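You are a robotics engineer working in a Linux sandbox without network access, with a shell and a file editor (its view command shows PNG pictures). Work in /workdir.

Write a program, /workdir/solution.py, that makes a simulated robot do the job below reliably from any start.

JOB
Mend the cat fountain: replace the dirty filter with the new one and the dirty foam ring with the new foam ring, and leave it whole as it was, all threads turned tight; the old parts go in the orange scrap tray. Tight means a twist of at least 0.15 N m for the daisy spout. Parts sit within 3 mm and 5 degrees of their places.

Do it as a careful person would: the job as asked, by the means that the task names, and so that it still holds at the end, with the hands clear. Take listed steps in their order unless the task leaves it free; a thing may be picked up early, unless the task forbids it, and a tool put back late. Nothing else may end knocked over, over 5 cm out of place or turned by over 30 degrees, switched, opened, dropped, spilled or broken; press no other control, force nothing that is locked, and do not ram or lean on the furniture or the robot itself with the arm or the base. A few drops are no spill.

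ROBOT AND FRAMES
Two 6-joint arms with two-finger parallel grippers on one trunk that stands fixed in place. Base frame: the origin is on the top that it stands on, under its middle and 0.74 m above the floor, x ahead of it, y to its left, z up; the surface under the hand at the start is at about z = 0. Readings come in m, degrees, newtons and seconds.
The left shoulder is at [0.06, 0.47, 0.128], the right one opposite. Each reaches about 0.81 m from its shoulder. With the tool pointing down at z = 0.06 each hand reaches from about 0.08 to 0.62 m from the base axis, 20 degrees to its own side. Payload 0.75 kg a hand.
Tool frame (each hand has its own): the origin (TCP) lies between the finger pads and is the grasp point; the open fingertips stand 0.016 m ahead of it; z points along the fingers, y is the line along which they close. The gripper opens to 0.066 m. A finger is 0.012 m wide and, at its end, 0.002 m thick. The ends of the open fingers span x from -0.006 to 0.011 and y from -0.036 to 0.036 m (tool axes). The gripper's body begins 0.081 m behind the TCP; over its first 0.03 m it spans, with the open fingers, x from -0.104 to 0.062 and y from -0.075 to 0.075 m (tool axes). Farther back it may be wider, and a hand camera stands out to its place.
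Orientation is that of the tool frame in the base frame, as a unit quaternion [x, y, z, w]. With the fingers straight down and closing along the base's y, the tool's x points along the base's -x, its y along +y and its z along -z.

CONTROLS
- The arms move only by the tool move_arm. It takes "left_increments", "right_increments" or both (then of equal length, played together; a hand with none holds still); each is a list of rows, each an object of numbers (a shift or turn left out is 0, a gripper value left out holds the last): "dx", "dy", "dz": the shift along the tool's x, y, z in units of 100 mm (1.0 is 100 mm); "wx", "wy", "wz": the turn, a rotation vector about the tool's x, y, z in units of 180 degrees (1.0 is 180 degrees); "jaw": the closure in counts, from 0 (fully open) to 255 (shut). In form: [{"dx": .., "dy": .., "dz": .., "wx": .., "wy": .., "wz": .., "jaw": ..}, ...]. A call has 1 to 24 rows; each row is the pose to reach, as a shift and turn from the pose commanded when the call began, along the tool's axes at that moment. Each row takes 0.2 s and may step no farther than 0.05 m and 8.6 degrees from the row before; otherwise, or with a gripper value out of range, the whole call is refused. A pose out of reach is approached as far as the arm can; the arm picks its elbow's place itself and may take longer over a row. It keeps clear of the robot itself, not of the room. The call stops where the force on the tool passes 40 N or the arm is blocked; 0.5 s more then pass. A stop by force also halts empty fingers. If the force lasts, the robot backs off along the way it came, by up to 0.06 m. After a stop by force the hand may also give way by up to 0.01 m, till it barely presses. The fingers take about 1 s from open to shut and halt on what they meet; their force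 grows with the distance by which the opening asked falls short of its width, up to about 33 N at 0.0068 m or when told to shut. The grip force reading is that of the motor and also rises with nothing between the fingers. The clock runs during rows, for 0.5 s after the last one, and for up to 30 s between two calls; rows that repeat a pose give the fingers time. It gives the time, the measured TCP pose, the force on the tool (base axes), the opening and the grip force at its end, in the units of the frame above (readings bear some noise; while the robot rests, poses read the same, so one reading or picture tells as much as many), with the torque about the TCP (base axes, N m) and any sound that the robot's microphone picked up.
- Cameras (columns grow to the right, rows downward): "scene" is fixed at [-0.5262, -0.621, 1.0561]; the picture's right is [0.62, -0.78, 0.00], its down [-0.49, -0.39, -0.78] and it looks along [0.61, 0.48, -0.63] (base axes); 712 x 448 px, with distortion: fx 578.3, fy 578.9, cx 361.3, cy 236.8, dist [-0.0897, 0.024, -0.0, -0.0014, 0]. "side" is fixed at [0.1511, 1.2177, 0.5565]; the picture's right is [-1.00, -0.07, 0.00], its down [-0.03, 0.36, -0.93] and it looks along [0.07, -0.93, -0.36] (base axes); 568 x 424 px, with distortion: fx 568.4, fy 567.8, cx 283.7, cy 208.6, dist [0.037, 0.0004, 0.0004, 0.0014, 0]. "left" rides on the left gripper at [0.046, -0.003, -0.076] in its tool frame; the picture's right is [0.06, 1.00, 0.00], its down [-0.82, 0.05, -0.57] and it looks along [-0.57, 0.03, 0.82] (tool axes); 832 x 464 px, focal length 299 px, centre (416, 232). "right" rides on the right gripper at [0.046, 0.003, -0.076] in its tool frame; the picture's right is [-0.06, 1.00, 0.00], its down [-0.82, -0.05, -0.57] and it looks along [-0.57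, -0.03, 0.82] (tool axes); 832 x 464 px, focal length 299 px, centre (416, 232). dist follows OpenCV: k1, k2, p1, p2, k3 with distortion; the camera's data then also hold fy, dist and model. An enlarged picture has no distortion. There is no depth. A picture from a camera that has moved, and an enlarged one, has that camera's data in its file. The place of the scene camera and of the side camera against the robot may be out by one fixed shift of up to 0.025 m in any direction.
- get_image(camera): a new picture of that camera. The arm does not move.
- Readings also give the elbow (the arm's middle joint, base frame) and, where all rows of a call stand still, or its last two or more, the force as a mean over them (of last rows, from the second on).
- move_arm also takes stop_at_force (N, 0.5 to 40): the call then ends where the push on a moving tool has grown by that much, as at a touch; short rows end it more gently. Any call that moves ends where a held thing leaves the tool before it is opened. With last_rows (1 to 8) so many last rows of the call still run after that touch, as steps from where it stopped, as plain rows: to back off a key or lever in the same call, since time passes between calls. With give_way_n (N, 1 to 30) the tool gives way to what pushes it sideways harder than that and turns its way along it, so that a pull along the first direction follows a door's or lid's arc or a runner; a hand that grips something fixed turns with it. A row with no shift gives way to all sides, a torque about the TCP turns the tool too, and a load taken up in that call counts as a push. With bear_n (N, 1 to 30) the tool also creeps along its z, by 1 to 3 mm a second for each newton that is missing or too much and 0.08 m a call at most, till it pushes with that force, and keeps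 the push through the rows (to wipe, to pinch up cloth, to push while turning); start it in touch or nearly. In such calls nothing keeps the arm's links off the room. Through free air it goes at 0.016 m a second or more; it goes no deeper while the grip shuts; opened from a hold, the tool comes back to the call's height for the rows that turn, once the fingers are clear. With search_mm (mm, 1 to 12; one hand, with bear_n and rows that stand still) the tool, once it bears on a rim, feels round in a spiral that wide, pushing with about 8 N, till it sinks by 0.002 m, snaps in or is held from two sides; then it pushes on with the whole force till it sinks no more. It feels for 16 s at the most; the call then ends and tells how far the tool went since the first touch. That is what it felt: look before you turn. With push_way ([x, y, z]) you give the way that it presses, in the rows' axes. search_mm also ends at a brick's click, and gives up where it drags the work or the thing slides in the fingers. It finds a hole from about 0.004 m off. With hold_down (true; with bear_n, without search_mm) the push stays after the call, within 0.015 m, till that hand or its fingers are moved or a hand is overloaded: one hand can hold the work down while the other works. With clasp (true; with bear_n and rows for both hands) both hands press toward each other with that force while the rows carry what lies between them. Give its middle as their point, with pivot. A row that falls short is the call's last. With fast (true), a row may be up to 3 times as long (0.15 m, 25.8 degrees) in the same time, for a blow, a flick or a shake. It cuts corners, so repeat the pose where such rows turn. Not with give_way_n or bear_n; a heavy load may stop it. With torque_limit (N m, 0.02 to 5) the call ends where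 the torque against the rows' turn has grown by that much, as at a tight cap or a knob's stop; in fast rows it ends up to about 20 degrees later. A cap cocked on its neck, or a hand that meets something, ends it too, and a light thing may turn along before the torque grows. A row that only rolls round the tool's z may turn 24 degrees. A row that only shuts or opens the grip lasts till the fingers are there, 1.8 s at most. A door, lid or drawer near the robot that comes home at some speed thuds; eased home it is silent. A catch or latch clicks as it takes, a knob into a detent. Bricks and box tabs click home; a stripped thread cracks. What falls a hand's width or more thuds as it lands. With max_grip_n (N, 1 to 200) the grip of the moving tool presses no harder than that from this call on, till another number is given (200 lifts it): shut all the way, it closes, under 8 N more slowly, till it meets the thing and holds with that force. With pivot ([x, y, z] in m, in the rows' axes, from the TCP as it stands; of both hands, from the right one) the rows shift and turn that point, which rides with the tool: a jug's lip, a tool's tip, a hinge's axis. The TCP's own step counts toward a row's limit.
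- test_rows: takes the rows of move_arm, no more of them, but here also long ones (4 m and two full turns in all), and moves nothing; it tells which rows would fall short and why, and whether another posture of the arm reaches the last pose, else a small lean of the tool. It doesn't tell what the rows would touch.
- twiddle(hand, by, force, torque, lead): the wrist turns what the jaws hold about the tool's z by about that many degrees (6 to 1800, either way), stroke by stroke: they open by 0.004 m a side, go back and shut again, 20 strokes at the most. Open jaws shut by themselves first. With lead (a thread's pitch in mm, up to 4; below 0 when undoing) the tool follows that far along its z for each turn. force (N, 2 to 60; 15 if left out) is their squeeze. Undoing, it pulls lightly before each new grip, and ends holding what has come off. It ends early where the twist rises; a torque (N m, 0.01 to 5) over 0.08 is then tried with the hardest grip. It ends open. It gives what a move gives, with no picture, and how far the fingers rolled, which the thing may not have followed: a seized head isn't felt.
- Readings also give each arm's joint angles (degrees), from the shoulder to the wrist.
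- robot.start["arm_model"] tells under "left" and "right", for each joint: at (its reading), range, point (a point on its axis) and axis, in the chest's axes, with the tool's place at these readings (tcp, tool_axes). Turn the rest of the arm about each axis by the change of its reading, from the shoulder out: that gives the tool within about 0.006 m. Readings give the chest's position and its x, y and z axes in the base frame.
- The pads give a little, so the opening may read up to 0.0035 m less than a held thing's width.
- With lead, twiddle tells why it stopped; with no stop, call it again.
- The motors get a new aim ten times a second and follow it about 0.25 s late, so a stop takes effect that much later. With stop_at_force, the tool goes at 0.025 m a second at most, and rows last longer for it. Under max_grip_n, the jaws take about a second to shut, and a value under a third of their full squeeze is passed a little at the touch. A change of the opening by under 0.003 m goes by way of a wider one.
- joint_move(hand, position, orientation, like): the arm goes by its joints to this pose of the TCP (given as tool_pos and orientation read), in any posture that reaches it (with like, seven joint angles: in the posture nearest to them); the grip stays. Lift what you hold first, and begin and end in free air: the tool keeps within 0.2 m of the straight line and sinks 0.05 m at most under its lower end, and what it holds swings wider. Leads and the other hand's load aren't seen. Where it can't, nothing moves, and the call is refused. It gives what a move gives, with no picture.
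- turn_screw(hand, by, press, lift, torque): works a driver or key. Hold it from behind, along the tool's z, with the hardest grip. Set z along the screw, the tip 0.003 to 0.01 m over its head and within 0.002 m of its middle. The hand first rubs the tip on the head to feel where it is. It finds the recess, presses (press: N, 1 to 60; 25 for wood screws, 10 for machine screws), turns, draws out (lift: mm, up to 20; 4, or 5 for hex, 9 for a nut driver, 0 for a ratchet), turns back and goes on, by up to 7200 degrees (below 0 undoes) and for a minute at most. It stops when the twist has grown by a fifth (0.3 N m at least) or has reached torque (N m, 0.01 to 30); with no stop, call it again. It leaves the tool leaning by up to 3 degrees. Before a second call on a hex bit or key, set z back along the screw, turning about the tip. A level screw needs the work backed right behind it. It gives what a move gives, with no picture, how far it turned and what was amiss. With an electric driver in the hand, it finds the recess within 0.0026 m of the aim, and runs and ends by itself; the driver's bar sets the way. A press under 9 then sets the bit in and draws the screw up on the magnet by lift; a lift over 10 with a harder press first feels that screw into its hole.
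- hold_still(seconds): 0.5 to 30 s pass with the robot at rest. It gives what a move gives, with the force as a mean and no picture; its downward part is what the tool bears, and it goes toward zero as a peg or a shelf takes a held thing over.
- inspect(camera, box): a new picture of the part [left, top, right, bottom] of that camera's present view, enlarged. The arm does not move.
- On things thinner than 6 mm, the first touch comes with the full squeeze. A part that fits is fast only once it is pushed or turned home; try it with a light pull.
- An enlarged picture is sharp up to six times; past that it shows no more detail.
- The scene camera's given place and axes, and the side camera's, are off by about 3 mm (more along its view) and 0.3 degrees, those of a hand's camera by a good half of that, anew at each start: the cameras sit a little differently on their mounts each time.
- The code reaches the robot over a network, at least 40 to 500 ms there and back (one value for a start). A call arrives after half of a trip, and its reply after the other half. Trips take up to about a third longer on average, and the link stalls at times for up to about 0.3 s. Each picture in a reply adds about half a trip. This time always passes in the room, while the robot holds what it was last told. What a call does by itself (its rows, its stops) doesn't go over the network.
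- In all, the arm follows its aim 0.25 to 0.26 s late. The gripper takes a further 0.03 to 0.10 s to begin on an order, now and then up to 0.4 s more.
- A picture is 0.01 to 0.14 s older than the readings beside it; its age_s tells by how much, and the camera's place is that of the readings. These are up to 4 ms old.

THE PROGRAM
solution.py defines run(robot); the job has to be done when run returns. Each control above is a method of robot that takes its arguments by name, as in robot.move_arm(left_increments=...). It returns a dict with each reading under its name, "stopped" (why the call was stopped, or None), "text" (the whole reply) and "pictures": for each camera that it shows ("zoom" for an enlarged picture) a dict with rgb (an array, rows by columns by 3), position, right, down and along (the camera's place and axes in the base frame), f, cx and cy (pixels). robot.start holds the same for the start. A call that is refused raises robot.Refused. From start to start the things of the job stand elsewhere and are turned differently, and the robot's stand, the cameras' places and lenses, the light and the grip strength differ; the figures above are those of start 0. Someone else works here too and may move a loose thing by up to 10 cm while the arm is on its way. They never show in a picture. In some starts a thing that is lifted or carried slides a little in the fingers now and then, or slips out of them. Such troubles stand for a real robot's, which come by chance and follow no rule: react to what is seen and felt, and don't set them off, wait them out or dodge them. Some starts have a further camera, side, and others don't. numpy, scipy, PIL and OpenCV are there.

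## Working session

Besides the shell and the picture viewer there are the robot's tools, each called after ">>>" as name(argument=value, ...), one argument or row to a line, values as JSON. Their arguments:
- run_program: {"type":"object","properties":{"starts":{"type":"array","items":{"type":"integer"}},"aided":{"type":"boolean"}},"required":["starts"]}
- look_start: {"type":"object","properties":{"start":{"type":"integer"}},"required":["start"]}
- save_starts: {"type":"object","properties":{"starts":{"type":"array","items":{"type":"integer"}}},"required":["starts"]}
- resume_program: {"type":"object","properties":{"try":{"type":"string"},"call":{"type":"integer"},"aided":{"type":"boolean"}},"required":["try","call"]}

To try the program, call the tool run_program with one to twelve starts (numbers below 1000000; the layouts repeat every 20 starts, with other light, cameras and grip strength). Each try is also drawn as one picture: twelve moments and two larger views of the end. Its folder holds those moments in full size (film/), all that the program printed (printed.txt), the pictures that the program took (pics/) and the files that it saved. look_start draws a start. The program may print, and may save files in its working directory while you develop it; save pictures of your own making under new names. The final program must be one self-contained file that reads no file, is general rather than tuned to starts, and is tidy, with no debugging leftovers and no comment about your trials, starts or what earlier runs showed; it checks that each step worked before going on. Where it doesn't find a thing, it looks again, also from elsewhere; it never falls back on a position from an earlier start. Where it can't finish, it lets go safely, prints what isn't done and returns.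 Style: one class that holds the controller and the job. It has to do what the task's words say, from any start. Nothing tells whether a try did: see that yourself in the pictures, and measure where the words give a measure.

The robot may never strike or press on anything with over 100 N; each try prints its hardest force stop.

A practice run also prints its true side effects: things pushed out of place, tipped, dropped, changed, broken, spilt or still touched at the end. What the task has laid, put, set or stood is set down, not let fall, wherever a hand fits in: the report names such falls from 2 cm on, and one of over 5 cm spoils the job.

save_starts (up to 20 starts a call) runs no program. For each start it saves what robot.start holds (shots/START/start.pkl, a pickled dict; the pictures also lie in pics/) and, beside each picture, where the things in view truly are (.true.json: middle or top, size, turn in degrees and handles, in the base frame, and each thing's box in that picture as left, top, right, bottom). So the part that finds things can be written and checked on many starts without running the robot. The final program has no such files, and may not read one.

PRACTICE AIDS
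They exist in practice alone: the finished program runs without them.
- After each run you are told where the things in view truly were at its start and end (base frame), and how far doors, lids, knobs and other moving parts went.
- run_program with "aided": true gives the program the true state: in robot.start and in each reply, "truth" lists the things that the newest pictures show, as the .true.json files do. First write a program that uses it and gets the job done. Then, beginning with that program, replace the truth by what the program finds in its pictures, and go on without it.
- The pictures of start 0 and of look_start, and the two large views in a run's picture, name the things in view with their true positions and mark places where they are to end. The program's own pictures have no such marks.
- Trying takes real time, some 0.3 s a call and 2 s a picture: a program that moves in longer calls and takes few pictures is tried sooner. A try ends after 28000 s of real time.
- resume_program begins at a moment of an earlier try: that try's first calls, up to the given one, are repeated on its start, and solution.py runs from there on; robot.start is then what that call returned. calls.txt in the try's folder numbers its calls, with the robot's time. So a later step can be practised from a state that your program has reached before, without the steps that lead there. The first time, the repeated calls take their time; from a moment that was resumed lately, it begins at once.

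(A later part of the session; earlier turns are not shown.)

View /workdir/my/f.png

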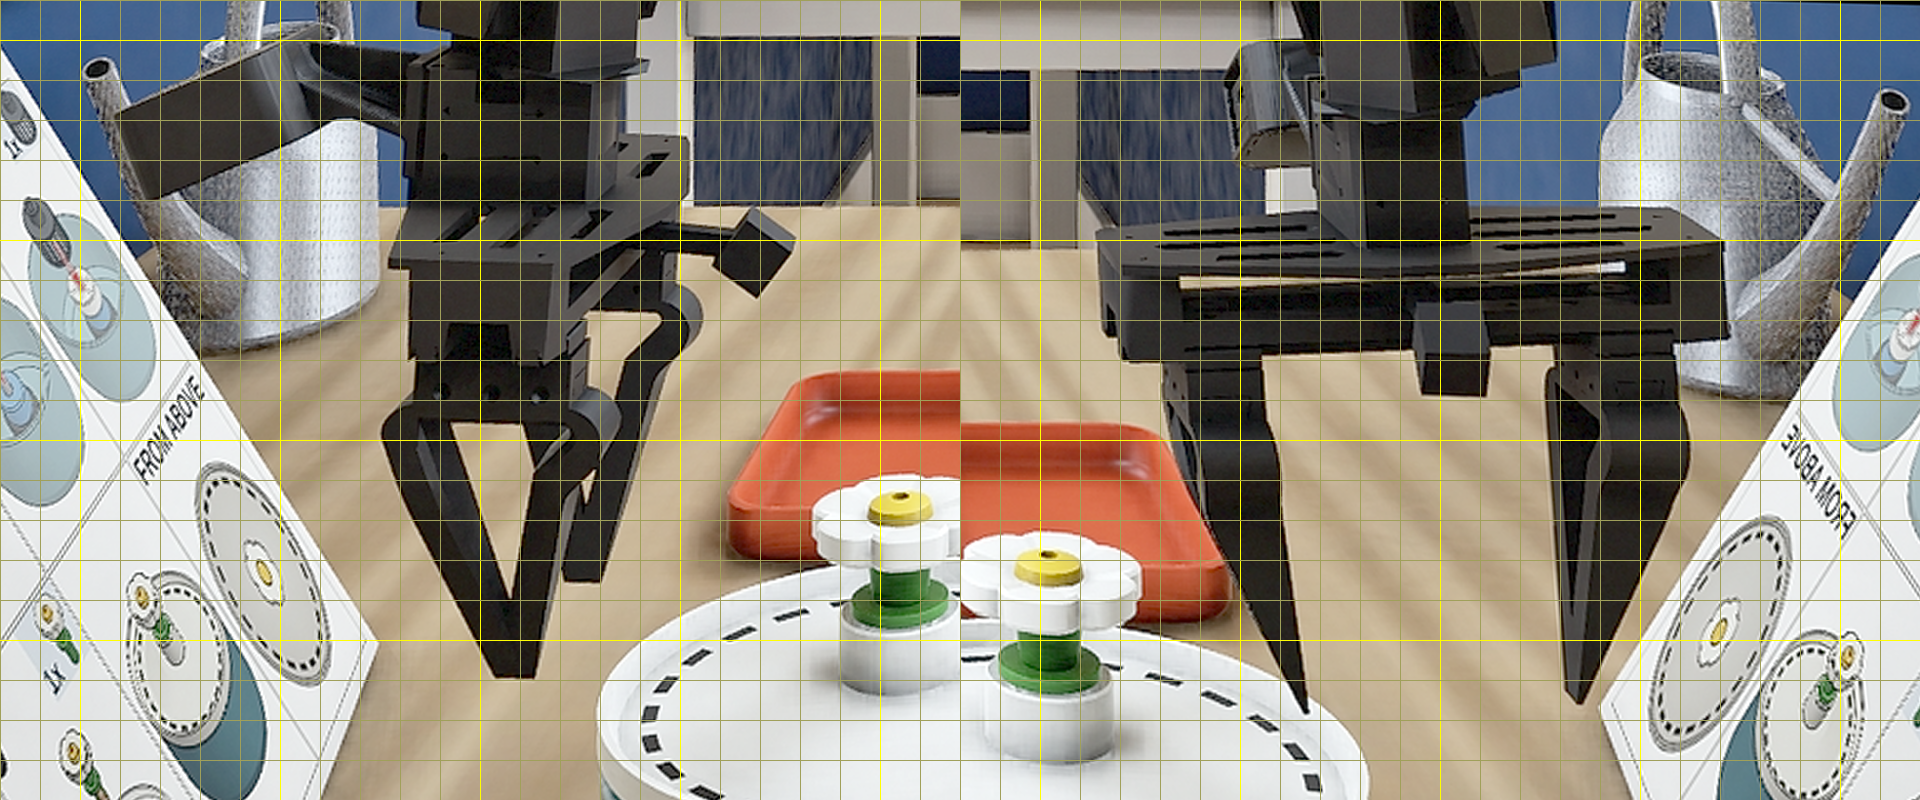

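```bash
cd /workdir/dev; ls -la; cat k_head.py k_kin.py
```

```text
total 440
drwxr-xr-x 3 agent agent   4096 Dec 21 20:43 .
drwxr-xr-x 8 agent agent   4096 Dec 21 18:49 ..
drwxr-xr-x 2 agent agent   4096 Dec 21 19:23 __pycache__
-rw-r--r-- 1 agent agent    375 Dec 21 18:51 a1.py
-rw-r--r-- 1 agent agent   2454 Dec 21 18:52 a2.py
-rw-r--r-- 1 agent agent    891 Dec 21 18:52 a3.py
-rw-r--r-- 1 agent agent    536 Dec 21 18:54 a4.py
-rw-r--r-- 1 agent agent   1474 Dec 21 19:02 a5.py
-rw-r--r-- 1 agent agent    522 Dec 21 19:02 a6.py
-rw-r--r-- 1 agent agent   2283 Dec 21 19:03 a7.py
-rw-r--r-- 1 agent agent   1053 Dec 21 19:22 a8.py
-rw-r--r-- 1 agent agent   1687 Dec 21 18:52 an.py
-rw-r--r-- 1 agent agent    672 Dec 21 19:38 b1.py
-rw-r--r-- 1 agent agent   1001 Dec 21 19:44 b2.py
-rw-r--r-- 1 agent agent    936 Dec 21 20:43 b3.py
-rw-r--r-- 1 agent agent 224486 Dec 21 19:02 cal.pkl
-rw-r--r-- 1 agent agent  21092 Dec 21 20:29 core.py
-rw-r--r-- 1 agent agent   2925 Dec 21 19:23 dbg.py
-rw-r--r-- 1 agent agent    832 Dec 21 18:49 e1.py
-rw-r--r-- 1 agent agent   1144 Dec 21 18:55 e2.py
-rw-r--r-- 1 agent agent   9838 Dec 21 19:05 k_cal.py
-rw-r--r-- 1 agent agent    912 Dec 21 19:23 k_head.py
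-rw-r--r-- 1 agent agent  10342 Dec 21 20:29 k_kin.py
-rw-r--r-- 1 agent agent  10162 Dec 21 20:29 k_kin_old.py
-rwxr-xr-x 1 agent agent    214 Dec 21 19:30 lg.sh
-rw-r--r-- 1 agent agent   5134 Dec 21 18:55 lib0.py
-rwxr-xr-x 1 agent agent     55 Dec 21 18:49 mk.sh
-rwxr-xr-x 1 agent agent    340 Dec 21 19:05 mkx.sh
-rw-r--r-- 1 agent agent   1833 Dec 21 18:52 prof.py
-rw-r--r-- 1 agent agent    651 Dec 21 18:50 sheet.py
-rw-r--r-- 1 agent agent   1298 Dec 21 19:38 vl.py
-rw-r--r-- 1 agent agent   3328 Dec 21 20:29 x.py
-rw-r--r-- 1 agent agent    793 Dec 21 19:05 x1.py
-rw-r--r-- 1 agent agent   1683 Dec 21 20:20 x10.py
-rw-r--r-- 1 agent agent   1269 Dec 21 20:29 x11.py
-rw-r--r-- 1 agent agent   1286 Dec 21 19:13 x2.py
-rw-r--r-- 1 agent agent    793 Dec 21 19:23 x3.py
-rw-r--r-- 1 agent agent   1015 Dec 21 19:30 x4.py
-rw-r--r-- 1 agent agent   1162 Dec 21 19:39 x5.py
-rw-r--r-- 1 agent agent   1402 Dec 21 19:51 x6.py
-rw-r--r-- 1 agent agent    939 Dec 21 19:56 x7.py
-rw-r--r-- 1 agent agent    528 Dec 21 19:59 x8.py
-rw-r--r-- 1 agent agent   1280 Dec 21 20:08 x9.py
-rw-r--r-- 1 agent agent   2059 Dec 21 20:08 xlib.py
"""Mend the cat fountain: change its filter and foam ring and close it up again."""
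from types import SimpleNamespace

import cv2
import numpy as np
from scipy.ndimage import map_coordinates
from scipy.optimize import least_squares
from scipy.spatial.transform import Rotation

HANDS = ("left", "right")
JOINTS = [0, 1, 3, 4, 5, 6]
UP = np.array([0.0, 0.0, 1.0])
DEG = np.pi / 180

# Half the play that friction leaves in each joint, from the shoulder out.
PLAY = np.array([0.14, 0.85, 0.28, 0.13, 0.22, 0.15]) * DEG
OPEN = 0.066
TIP = 0.016

DASHES, DASH_R, DASH_Z = 24, 0.0803, 0.0738


class Trouble(Exception):
    """A step did not work."""


class FountainJob:
    def __init__(self, robot):
        self.robot = robot
        self.state = robot.start
        self.arms = {hand: self.new_arm(hand) for hand in HANDS}
        self.fountain = None
        self.dash_phase = 0.0
        self.dash_views = []

    # ---------------------------------------------------------------- kinematics

    @staticmethod
    def turn(vector):
        return cv2.Rodrigues(np.asarray(vector, float))[0]

    @staticmethod
    def turn_of(matrix):
        return Rotation.from_matrix(matrix).as_rotvec()

    @staticmethod
    def heading(angle):
        return np.array([np.cos(angle), np.sin(angle)])

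    @staticmethod
    def angle_of(vector):
        return np.arctan2(vector[1], vector[0])

    @staticmethod
    def wrap(angle):
        return (angle + np.pi) % (2 * np.pi) - np.pi

    def downward(self, yaw, pitch=0.0, roll=0.0):
        """Tool axes with the fingers down and the camera facing yaw; pitch > 0 makes it look more steeply down."""
        return self.turn(UP * yaw) @ np.diag([-1.0, 1.0, -1.0]) @ self.turn([0, pitch, 0]) @ self.turn([roll, 0, 0])

    def new_arm(self, hand):
        model = self.state["arm_model"][hand]
        chest = np.array(self.state["chest position"])
        axes = np.array(model["axis"])[JOINTS]
        picture = self.state["pictures"][hand]
        tcp = np.array(model["tcp"]) + chest
        tool = Rotation.from_matrix(np.array(model["tool_axes"]).T).as_matrix()
        points = np.array(model["point"])[JOINTS] + chest
        return SimpleNamespace(
            at=np.array(model["at"])[JOINTS] * DEG, limits=np.array(model["range"])[JOINTS] * DEG,
            axes=axes / np.linalg.norm(axes, axis=1)[:, None], points=points, shoulder=points[1, :2],
            tcp=tcp, tool=tool, mount=(tool.T @ (picture["position"] - tcp), self.picture_axes(picture) @ tool),
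            offsets=np.zeros(6), mount_error=np.zeros(6), command=np.array(model["at"])[JOINTS] * DEG, bias=np.zeros(6), calibrated=False)

    def chain(self, hand, q):
        """Tool place and axes, and each joint's axis and a point on it, at joint angles q."""
        arm = self.arms[hand]
        rotation, shift = np.eye(3), np.zeros(3)
        axes, points = np.empty((6, 3)), np.empty((6, 3))
        for i in range(6):
            axes[i], points[i] = rotation @ arm.axes[i], rotation @ arm.points[i] + shift
            rotation = rotation @ self.turn(arm.axes[i] * (q[i] - arm.at[i]))
            shift = points[i] - rotation @ arm.points[i]
        return rotation @ arm.tcp + shift, rotation @ arm.tool, axes, points

    def solve(self, hand, place, tool, q=None):
        """Joint angles that give this tool pose, or None."""
        arm = self.arms[hand]
        if q is None:
            q = np.array([self.angle_of(place[:2] - arm.shoulder) * arm.axes[0, 2], 0, 90 * DEG, 0, 90 * DEG, 0])
            _, have, axes, _ = self.chain(hand, q)
            q[5] = np.arctan2(np.cross(have[:, 1], tool[:, 1]) @ axes[5], have[:, 1] @ tool[:, 1])
        for _ in range(30):
            at, have, axes, points = self.chain(hand, q)
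            miss = np.r_[place - at, cv2.Rodrigues(tool @ have.T)[0].ravel()]
            if np.abs(miss).max() < 2e-5:
                return q
            jacobian = np.vstack([np.cross(axes, at - points).T, axes.T])
            step = np.linalg.solve(jacobian.T @ jacobian + 1e-7 * np.eye(6), jacobian.T @ miss)
            q = q + step * min(1.0, 0.5 / np.abs(step).max())
        return None

    def joints_for(self, hand, place, tool, near=None, spare=2 * DEG):
        """Motor angles that truly put the tool there, or None where it is out of reach."""
        arm = self.arms[hand]
        q = self.solve(hand, np.asarray(place, float), tool, None if near is None else near + arm.offsets)
        if q is None:
            return None
        q = q - arm.offsets
        inside = (q > arm.limits[:, 0] + spare).all() and (q < arm.limits[:, 1] - spare).all()
        return q if inside and q[2] > 10 * DEG + spare and abs(q[3]) < 80 * DEG else None

    def joints(self, hand):
        """Motor angles now; the pose reading gives them more finely than their own readings."""
        rough = np.array(self.state[hand + "_joint angles"])[JOINTS] * DEG
        tool = Rotation.from_quat(self.state[hand + "_orientation"]).as_matrix()
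        fine = self.solve(hand, np.array(self.state[hand + "_tool_pos"]), tool, rough)
        return fine if fine is not None and np.abs(fine - rough).max() < DEG else rough

    def pose(self, hand):
        """Where the tool truly is."""
        return self.chain(hand, self.joints(hand) + self.arms[hand].offsets)[:2]

    def yaw(self, hand):
        return self.angle_of(self.pose(hand)[1][:, 1]) - np.pi / 2

    def bearing(self, hand, place):
        return self.angle_of(np.asarray(place)[:2] - self.arms[hand].shoulder)

    def gap(self, hand):
        return self.state[hand + "_finger_gap"]

    # ---------------------------------------------------------------- motion

    def call(self, control, **arguments):
        reply = getattr(self.robot, control)(**arguments)
        if "left_tool_pos" in reply:
            self.state = reply
        return reply

    def send(self, hand, commands, opening=None, **options):
        """Play these motor commands as rows. Gives the reason for a stop, if any."""
        arm = self.arms[hand]
        while len(commands):
            turned = np.abs(np.array(commands[:24])[:, 5] - arm.command[5])
            count = int(np.argmax(turned > 140 * DEG)) or len(turned)
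            place, tool = self.chain(hand, arm.command)[:2]
            rows = []
            for command in commands[:count]:
                to, axes = self.chain(hand, command)[:2]
                values = np.r_[tool.T @ (to - place) * 10, self.turn_of(tool.T @ axes) / np.pi].round(7)
                rows.append(dict(zip(("dx", "dy", "dz", "wx", "wy", "wz"), values.tolist())))
                if opening is not None:
                    rows[-1]["jaw"] = self.jaw(opening)
            stopped = self.call("move_arm", **{hand + "_increments": rows}, **options)["stopped"]
            if stopped:
                arm.command, arm.bias = self.joints(hand), np.zeros(6)
                return stopped
            arm.command, commands = commands[count - 1], commands[count:]
        return None

    def follow(self, hand, path, sway=0.0, fade=0, **options):
        """Drive the motors along a path. A sway of about their play keeps friction from holding them back;
        where it fades out over some more rows, they come to rest in the middle of the play."""
        arm = self.arms[hand]
        sways = np.r_[np.full(len(path), sway), np.linspace(2.4, 0.6, fade), [0.0] * bool(fade or sway)]
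        path = list(path) + [path[-1]] * (len(sways) - len(path))
        signs = (-1.0) ** np.arange(len(path))
        return self.send(hand, [q + arm.bias + PLAY * s for q, s in zip(path, sways * signs)], **options)

    @staticmethod
    def jaw(opening):
        return int(round(255 * np.clip(1 - opening / OPEN, 0, 1)))

    def plan(self, hand, place, tool, step=0.03, swing=False):
        """Motor angles along a straight line to the pose, or (swing) along an arc round the shoulder."""
        arm, q = self.arms[hand], self.joints(hand)
        start, start_tool = self.pose(hand)
        place = np.asarray(place, float)
        sweep = self.wrap(self.bearing(hand, place) - self.bearing(hand, start)) if swing else 0.0
        centre = np.r_[arm.shoulder, 0]
        back = self.turn(-UP * sweep)
        end, end_tool = centre + back @ (place - centre), back @ tool
        goal = self.joints_for(hand, place, tool, spare=0)
        if goal is None:
            raise Trouble(f"a pose is out of the {hand} arm's reach")
        spin = (goal[5] - q[5]) * np.sign(arm.axes[5] @ arm.tool[:, 2])
        rest = self.turn_of((start_tool @ self.turn(UP * spin)).T @ end_tool)
        radius = max(np.linalg.norm(p[:2] - arm.shoulder) for p in (start, place))
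        length = np.hypot(np.linalg.norm(end - start), sweep * radius)
        angle = max(abs(spin + rest[2] - sweep), abs(sweep) / 2) + np.linalg.norm(rest[:2])
        count = int(np.ceil(max(length / step, angle / (5.5 * DEG), 1)))
        pace = np.ones(count) if count < 3 else np.r_[0.4, np.ones(count - 1), 0.45, 0.15]
        path = []
        for s in np.cumsum(pace) / pace.sum():
            round_z = self.turn(UP * sweep * s)
            q = self.joints_for(hand, centre + round_z @ (start + s * (end - start) - centre),
                                round_z @ start_tool @ self.turn(UP * spin * s) @ self.turn(rest * s), q, spare=-DEG)
            if q is None:
                raise Trouble(f"a path leaves the {hand} arm's reach")
            path.append(q)
        return path

    def move(self, hand, place, tool, step=0.03, swing=False, **options):
        stopped = self.follow(hand, self.plan(hand, place, tool, step, swing), **options)
        if stopped:
            raise Trouble(f"the {hand} hand met something: {stopped}")

    def settle(self, hand, place, tool, within=0.001, tries=4, **options):
        """Go to a pose in free air and trim the motors' sag until the readings agree with it."""
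        arm, goal = self.arms[hand], self.joints_for(hand, place, tool, spare=0)
        self.move(hand, place, tool, fade=8, **options)
        for _ in range(tries):
            miss = goal - self.joints(hand)
            if np.linalg.norm((place - self.pose(hand)[0]) * [1, 1, 0.7]) < within and np.abs(miss).max() < 0.6 * DEG:
                return
            arm.bias = arm.bias + 0.8 * miss
            self.follow(hand, [goal], fade=8)

    def roll(self, hand, angle, step=18 * DEG, **options):
        """Turn the wrist alone, about the tool's z (clockwise from above). Gives the reason for a stop, if any."""
        arm = self.arms[hand]
        turn = np.eye(6)[5] * angle * np.sign(arm.axes[5] @ arm.tool[:, 2])
        shares = np.linspace(0, 1, int(np.ceil(abs(angle) / step)) + 1)[1:]
        return self.send(hand, [arm.command + share * turn for share in shares], **options)

    def wrist(self, hand):
        """The wrist's angle about the tool's z; 0 is the middle of its range."""
        arm = self.arms[hand]
        return self.joints(hand)[5] * np.sign(arm.axes[5] @ arm.tool[:, 2])

    def set_fingers(self, hand, opening, force=None):
        options = {} if force is None else {"max_grip_n": force}
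        self.call("move_arm", **{hand + "_increments": [{"jaw": self.jaw(opening)}] * 2}, **options)
```

```bash
cd /workdir/dev; cat k_cal.py; cat mkx.sh dbg.py xlib.py vl.py lg.sh sheet.py
```

```text
    # ---------------------------------------------------------------- cameras

    @staticmethod
    def picture_axes(picture):
        return Rotation.from_matrix(np.array([picture["right"], picture["down"], picture["along"]])).as_matrix()

    def camera_pose(self, hand, q, offsets, mount_error):
        place, tool = self.chain(hand, q + offsets)[:2]
        seat, axes = self.arms[hand].mount
        return place + tool @ (seat + mount_error[:3]), axes @ self.turn(mount_error[3:]) @ tool.T

    def look(self, hand):
        """A picture from the hand's camera, with the camera's true pose."""
        picture = self.call("get_image", camera=hand)["pictures"][hand]
        seat, axes = self.arms[hand].mount
        tool = self.picture_axes(picture).T @ axes
        q = self.solve(hand, picture["position"] - tool @ seat, tool, self.joints(hand))
        view = SimpleNamespace(hand=hand, q=self.joints(hand) if q is None else q, rgb=picture["rgb"], f=picture["f"],
                               centre=np.array([picture["cx"], picture["cy"]]) - 0.5, gap=self.gap(hand))
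        return self.place_view(view)

    def place_view(self, view):
        arm = self.arms[view.hand]
        view.place, view.axes = self.camera_pose(view.hand, view.q, arm.offsets, arm.mount_error)
        view.tcp, view.tool = self.chain(view.hand, view.q + arm.offsets)[:2]
        return view

    @staticmethod
    def project(view, points):
        local = (points - view.place) @ view.axes.T
        return local[..., :2] / np.maximum(local[..., 2:], 1e-3) * view.f + view.centre

    @staticmethod
    def on_level(view, pixels, z):
        """Where the rays through these pixels meet the level z (far away for those that never do)."""
        pixels = np.asarray(pixels, float)
        rays = np.concatenate([(pixels - view.centre) / view.f, np.ones(pixels.shape[:-1] + (1,))], -1) @ view.axes
        return view.place + rays * (z - view.place[2]) / np.minimum(rays[..., 2:], -1e-3)

    # ---------------------------------------------------------------- calibration on the dish's ring of dashes

    @staticmethod
    def dark_spots(rgb):
        """Middles of the small dark spots that lie wholly on white."""
        grey = cv2.cvtColor(rgb, cv2.COLOR_RGB2GRAY).astype(np.float32)
        ground = cv2.morphologyEx(grey, cv2.MORPH_CLOSE, np.ones((21, 21)))
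        count, labels, stats, _ = cv2.connectedComponentsWithStats(((grey < 0.6 * ground) & (ground > 90)).astype(np.uint8))
        darkest = rgb.min(2)
        spots = []
        for i in range(1, count):
            x, y, w, h, area = stats[i]
            if not 5 < area < 600 or min(x, y) < 4 or x + w + 4 > grey.shape[1] or y + h + 4 > grey.shape[0]:
                continue
            box = np.s_[y - 4:y + h + 4, x - 4:x + w + 4]
            near, mid, far = (cv2.dilate((labels[box] == i).astype(np.uint8), np.ones((n, n))) > 0 for n in (3, 4, 6))
            white = np.median(grey[box][far & ~near])
            if np.percentile(darkest[box][far & ~mid], 5) < 0.62 * white:
                continue
            weight = np.clip(white - grey[box], 0, None) * near
            rows, columns = np.mgrid[box]
            spots.append([(weight * columns).sum() / weight.sum(), (weight * rows).sum() / weight.sum()])
        return np.array(spots).reshape(-1, 2)

    def dash_points(self, centre, angles):
        return np.c_[centre + DASH_R * self.heading(angles).T, np.full(len(angles), DASH_Z)]

    def find_dashes(self, view):
        """The dish's dashes in a view: their pixels, their angles round the dish and the dish's middle; or None."""
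        pixels = self.dark_spots(view.rgb)
        points = self.on_level(view, pixels, DASH_Z)[:, :2]
        near = np.linalg.norm(points - view.place[:2], axis=1) < 0.7
        pixels, points = pixels[near], points[near]
        if len(points) < 9:
            return None
        centres = (points[:, None] + DASH_R * self.heading(np.arange(48) * np.pi / 24).T).reshape(-1, 2)
        off_ring = np.abs(np.linalg.norm(points - centres[:, None], axis=2) - DASH_R)
        inside = (np.linalg.norm(points - centres[:, None], axis=2) < DASH_R - 0.025).sum(1)
        votes = np.maximum(0, 1 - off_ring / 0.012).sum(1) - 0.5 * inside
        for _ in range(4):
            best = votes.argmax()
            found = self.match_dashes(view, pixels[off_ring[best] < 0.02], points[off_ring[best] < 0.02], centres[best])
            if found:
                return found
            votes[np.linalg.norm(centres - centres[best], axis=1) < 0.01] = -np.inf
        return None

    def match_dashes(self, view, pixels, points, centre):
        """Number the dashes by freeing the camera's pose until they lie evenly on their ring."""
        if len(pixels) < 9:
            return None
        pitch = 2 * np.pi / DASHES

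        def shifted(x):
            return SimpleNamespace(place=view.place + x[:3], axes=view.axes @ self.turn([x[3], x[4], 0]), f=view.f, centre=view.centre)

        def round_ring(x):
            radii = np.linalg.norm(self.on_level(shifted(x), pixels, DASH_Z)[:, :2] - centre, axis=1)
            return np.r_[(radii - DASH_R) / 0.0005, x[2] / 0.01, x[3:] / (4 * DEG)]

        x = least_squares(round_ring, np.zeros(5), loss="soft_l1", x_scale=0.01).x
        for _ in range(3):
            angles = self.angle_of((self.on_level(shifted(x), pixels, DASH_Z)[:, :2] - centre).T)
            phase = np.angle(np.exp(1j * DASHES * angles).sum()) / DASHES
            numbers = np.round((angles - phase) / pitch)
            fit = least_squares(lambda y: (self.project(shifted(y), self.dash_points(centre, y[5] + numbers * pitch)) - pixels).ravel(),
                                np.r_[x[:5], phase], loss="cauchy", f_scale=0.5, x_scale=0.01)
            x = fit.x
        good = np.abs(fit.fun).reshape(-1, 2).max(1) < 0.45
        if good.sum() < 9 or abs(x[2]) > 0.05 or np.abs(x[3:5]).max() > 12 * DEG:
            return None
        middle = self.on_level(view, self.project(shifted(x), np.r_[centre, DASH_Z]), DASH_Z)[:2]
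        return SimpleNamespace(view=view, pixels=pixels[good], angles=x[5] + numbers[good] * pitch, centre=middle)

    def fit_arm(self, hand, sightings):
        """Joint offsets, camera mount and the fountain's place (as this arm sees it) that explain all its sightings."""
        arm, pitch = self.arms[hand], 2 * np.pi / DASHES
        spread = np.r_[np.full(6, 2.5 * DEG), np.full(3, 0.002), np.full(3, 0.25 * DEG)]

        def misfit(x):
            out = [x[:12] / spread]
            for seen in sightings:
                place, axes = self.camera_pose(hand, seen.view.q, x[:6], x[6:12])
                view = SimpleNamespace(place=place, axes=axes, f=seen.view.f, centre=seen.view.centre)
                error = self.project(view, self.dash_points(x[12:14], x[14] + seen.numbers * pitch)) - seen.pixels
                mean = error.mean(0)
                out += [(error - mean).ravel() / 0.15, mean / 0.25]
            return np.concatenate(out)

        newest = sightings[-1]
        if len(sightings) == 1:
            arm.fountain, arm.dash_phase = newest.centre, newest.angles[0]
        newest.numbers = np.round((newest.angles - newest.angles[0]) / pitch) + np.round((newest.angles[0] - arm.dash_phase) / pitch)
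        fit = least_squares(misfit, np.r_[arm.offsets, arm.mount_error, arm.fountain, arm.dash_phase], x_scale=0.01, method="lm")
        arm.offsets, arm.mount_error, arm.fountain, arm.dash_phase = fit.x[:6], fit.x[6:12], fit.x[12:14], fit.x[14]
        return np.sqrt(np.mean(fit.fun ** 2))

    def viewpoint(self, hand, target, side, back, z, pitch=0.0, roll=0.0):
        """A tool pose, back from target and turned by side from the arm's own line; None if it is not safe to take."""
        yaw = self.bearing(hand, target) + side
        place = np.r_[target[:2] - back * self.heading(yaw), z]
        tool = self.downward(yaw, pitch, roll)
        if np.linalg.norm(place[:2]) < 0.19 or np.linalg.norm(place[:2] - self.arms[hand].shoulder) < 0.15:
            return None
        if place[0] < 0.02 or self.joints_for(hand, place, tool, spare=5 * DEG) is None:
            return None
        return place, tool

    def calibrate(self, hand, centre):
        """Look at the dish from many sides and fit the arm's errors to what is seen."""
        wishes = [(0, 0.09, 0.24, 0, 0), (-35, 0.11, 0.21, -8, 8), (-70, 0.05, 0.2, 5, -8), (-20, 0.02, 0.2, 14, 0),
                  (10, 0.16, 0.19, -14, -8), (35, 0.1, 0.25, 0, 8), (70, 0.06, 0.19, 0, 8), (40, 0.02, 0.21, 14, -8),
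                  (0, 0.07, 0.18, 0, 0)]
        sightings = []
        for side, back, z, pitch, roll in wishes:
            poses = (self.viewpoint(hand, centre, side * share * DEG, back + more, z - 0.02 * (share < 1 and z > 0.2),
                                    pitch * share * DEG, roll * DEG)
                     for share, more in ((1, 0), (1, 0.03), (0.7, 0.03), (0.7, 0.06), (0.5, 0.09), (0.3, 0.12)))
            pose = next(filter(None, poses), None)
            if pose is None:
                continue
            self.move(hand, *pose, swing=True)
            self.call("hold_still", seconds=0.5)
            seen = self.find_dashes(self.look(hand))
            if seen:
                sightings.append(seen)
                error = self.fit_arm(hand, sightings)
                centre = self.arms[hand].fountain
        self.arms[hand].sightings = sightings
        self.arms[hand].calibrated = len(sightings) >= 4 and error < 2.5
        return error

    def park(self, hand):
        place, tool = self.pose(hand)
        if place[2] < 0.2:
            self.move(hand, np.r_[place[:2], 0.2], tool)
        shoulder = self.arms[hand].shoulder
        self.move(hand, np.r_[shoulder + [0.22, 0], 0.25], self.downward(0), swing=True)

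#!/bin/bash
# build an experiment: core parts + debugging wrapper + script
cd /workdir/dev
cat k_head.py k_kin.py k_cal.py $(ls k_see.py k_map.py k_job.py 2>/dev/null) > core.py
{ cat core.py; echo; echo "import sys; sys.path.insert(0,'/workdir/dev'); import dbg; from dbg import log; Dbg=dbg.make(FountainJob)"; cat $1; } > ../solution.py
import pickle, sys, glob, os, copy
import numpy as np, cv2
np.set_printoptions(precision=4,suppress=True,linewidth=200)
LOG=None
def log(*a):
    global LOG
    if LOG is None: LOG=open('dbg.txt','a',buffering=1)
    print(*a,file=LOG)
def make(Base):
    class Dbg(Base):
        def __init__(s,robot,resume=None):
            s.truths={}; s.views=[]
            if resume:
                d=pickle.load(open(resume,'rb')); s.__dict__.update(d); s.robot=robot; s.views=[]
                if 'left_tool_pos' in robot.start: s.state=robot.start
            else:
                s.ncall=0; Base.__init__(s,robot)
            s.take(robot.start)
        def take(s,r):
            for t in r.get('truth') or []: s.truths[t['name']+('' if 'centre' in t else ' top')]=t
        def call(s,control,**kw):
            r=Base.call(s,control,**kw); s.ncall+=1; s.take(r)
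            h=kw.get('hand') or ('left' if 'left_increments' in kw else 'right' if 'right_increments' in kw else None)
            ex={k:v for k,v in r.items() if k not in('text','pictures','truth','time_s','taken') and not k.startswith(('left_','right_','chest','left joints','right joints')) and v is not None}
            short={k:(len(v) if k.endswith('increments') else v) for k,v in kw.items()}
            if h:
                p,R=s.pose(h); tilt=np.degrees(R[:2,2])
                log(f'#{s.ncall} t={r["time_s"]:.0f}',control,short,'p',np.round(p*1e3,1),'tilt',tilt.round(1),'yaw %.0f'%np.degrees(s.yaw(h)),'F',r[h+'_ft_force'],'Mz',r[h+'_moment'][2],'gap %.1f'%(r[h+'_finger_gap']*1e3),r[h+'_gripper_force'],ex or '')
            elif control!='get_image': log(f'#{s.ncall}',control,short,ex or '')
            return r
        def look(s,hand):
            v=Base.look(s,hand); v.n=s.ncall; v.truth=copy.deepcopy(s.truths); s.keep(v); log(f'#{s.ncall} look',hand); return v
        def keep(s,v):
            os.makedirs('v',exist_ok=True); d=dict(v.__dict__); d.pop('rgb'); pickle.dump(d,open(f'v/{v.n:03d}.pkl','wb')); cv2.imwrite(f'v/{v.n:03d}.png',v.rgb[:,:,::-1])
        def checkpoint(s,tag=''):
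            d={k:v for k,v in s.__dict__.items() if k not in('robot','views')}
            pickle.dump(d,open(f'ck{s.ncall}.pkl','wb')); log('CHECKPOINT',s.ncall,tag)
        def tell(s,*names):
            for n in names:
                t=s.truths.get(n); log('   truth',n,t and {k:t[k] for k in('centre','size','yaw','tilt','foot_top_z') if k in t})
        def zoom(s,cam,point,r,tag):
            from lib0 import project
            p=s.call('get_image',camera=cam)['pictures'][cam]; u=project(p,np.array(point,float))[0]; k=p['f']*r/np.linalg.norm(point-p['position'])
            H,W=p['rgb'].shape[:2]; box=[int(max(0,u[0]-k*W/H)),int(max(0,u[1]-k)),int(min(W,u[0]+k*W/H)),int(min(H,u[1]+k))]
            z=s.call('inspect',camera=cam,box=box)['pictures']['zoom']; cv2.imwrite(f'z_{tag}.png',z['rgb'][:,:,::-1]); return z
    return Dbg
def at(s,h,xy,z,yaw=None,step=0.03,swing=False,settle=True,**kw):
    R=s.downward(s.bearing(h,xy) if yaw is None else yaw); p=np.r_[xy,z]
    s.move(h,p,R,step=step,swing=swing,**kw)
    if settle: s.settle(h,p,R,within=0.001,tries=3)
def orbit(s,h,c,zs=(0.16,0.19),back=0.07):
    for side,b,z,pitch in((0,back,zs[1],0),(-50,back+0.03,zs[0],-10),(50,back+0.04,zs[0],-15),(0,0.0,zs[0],15),(0,0.17,zs[0]-0.02,-25)):
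        v=s.viewpoint(h,c,side*DEG,b,z,pitch*DEG)
        if v: s.move(h,*v,swing=True); s.call('hold_still',seconds=0.5); s.look(h)
def setdown(s,h,xy,z,name,swing=True):
    at(s,h,s.pose(h)[0][:2],0.16,settle=False); at(s,h,xy,0.16,swing=swing,settle=False); at(s,h,xy,z+0.01); at(s,h,xy,z,step=0.003,settle=False); s.look(h); s.tell(name)
    s.set_fingers(h,OPEN); at(s,h,xy,0.11,settle=False); s.look(h); s.tell(name); at(s,h,xy,0.17,settle=False)
def t2a(s,h,name):
    a=s.arms[h]; f=np.array(s.truths['cat fountain']['centre'][:2]); p=np.array(s.truths[name]['centre'][:2])
    d=s.angle_of(a.fountain-a.shoulder)-s.angle_of(f-a.shoulder)
    return a.shoulder+s.turn(UP*d)[:2,:2]@(p-a.shoulder)
def spot(s,h,r,taken):
    f=np.array(s.truths['cat fountain']['centre'][:2]); best=None
    for x in np.arange(0.05,0.5,0.01):
        for y in np.arange(-0.3,0.72,0.01):
            p=np.array([x,y]); d=np.linalg.norm(p-s.arms[h].shoulder)
            if d<0.15+r or d>0.48: continue
            m=np.linalg.norm(p)-0.1-r
            for t in s.truths.values():
                if 'centre' not in t: continue
                a=np.radians(t['yaw']); q=np.array([[np.cos(a),np.sin(a)],[-np.sin(a),np.cos(a)]])@(p-t['centre'][:2]); hs=np.array(t['size'][:2])/2
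                e=np.linalg.norm(q)-hs[0] if abs(hs[0]-hs[1])<0.003 else np.linalg.norm(np.maximum(abs(q)-hs,0))
                m=min(m,e-r)
            for q,rr in taken: m=min(m,np.linalg.norm(p-q)-r-rr)
            sc=min(m,0.05)-0.02*np.linalg.norm(p-f)
            if best is None or sc>best[0]: best=(sc,p)
    log('spot',best); taken.append((best[1],r)); return best[1]
import pickle,cv2,numpy as np,glob
from types import SimpleNamespace
np.set_printoptions(precision=4,suppress=True,linewidth=200)
def load(run,n):
    d=glob.glob(f'/workdir/runs/{run}*')[0]
    v=SimpleNamespace(**pickle.load(open(f'{d}/v/{n:03d}.pkl','rb'))); v.rgb=cv2.imread(f'{d}/v/{n:03d}.png')[:,:,::-1].copy(); return v
def cam(v): return dict(C=v.place,Rc=v.axes,f=v.f,cx=v.centre[0]+.5,cy=v.centre[1]+.5,rgb=v.rgb)
def proj(v,P):
    l=(np.asarray(P)-v.place)@v.axes.T; return l[...,:2]/l[...,2:]*v.f+v.centre
def crop(v,P,r,size=480,circles=(),c=None):
    u=proj(v,P); k=v.f*r/np.linalg.norm(np.asarray(P)-v.place); s=size/(2*k)
    M=np.array([[s,0,size/2-s*u[0]],[0,s,size/2-s*u[1]]]); im=cv2.warpAffine(v.rgb[:,:,::-1],M,(size,size),flags=cv2.INTER_CUBIC)
    for q in circles:
        rr,z=q[:2]; cc=q[2] if len(q)>2 else (c if c is not None else P)
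        a=np.arange(36)*np.pi/18; w=proj(v,np.c_[cc[0]+rr*np.cos(a),cc[1]+rr*np.sin(a),0*a+z])@M[:,:2].T+M[:,2]
        for p in w: cv2.circle(im,(int(round(p[0]*16)),int(round(p[1]*16))),16,(0,0,255),-1,cv2.LINE_AA,4)
    return im
def grid(ims,cols,out='/workdir/my/f.png'):
    ims=list(ims)
    while len(ims)%cols: ims.append(ims[0]*0)
    cv2.imwrite(out,np.vstack([np.hstack(ims[i:i+cols]) for i in range(0,len(ims),cols)]))
#!/bin/bash
# compact view of a debug log
cat /workdir/runs/$1*/dbg.txt | grep -v hold_still | sed -e "s/move_arm {'\(.\)[a-z]*_increments': /mv \1/" -e "s/'centre': //" -e "s/'foot_top_z': //" | cut -c1-${2:-160}
import sys,cv2,numpy as np,glob
def sheet(files,out,cols=3,w=660):
    ims=[]
    for f in files:
        i=cv2.imread(f); h=int(w*464/832); s=min(w/i.shape[1],h/i.shape[0]); i=cv2.resize(i,None,fx=s,fy=s,interpolation=cv2.INTER_AREA)
        t=np.zeros((h,w,3),np.uint8); t[:min(h,i.shape[0]),:min(w,i.shape[1])]=i[:h,:w]
        cv2.putText(t,f.split('/')[-1][:-4],(5,h-8),0,0.6,(0,255,255),2); ims.append(t)
    while len(ims)%cols: ims.append(ims[0]*0)
    cv2.imwrite(out,np.vstack([np.hstack(ims[i:i+cols]) for i in range(0,len(ims),cols)]))
if __name__=='__main__':
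    sheet(sys.argv[3:],'/workdir/my/f.png',int(sys.argv[1]),int(sys.argv[2]))
```

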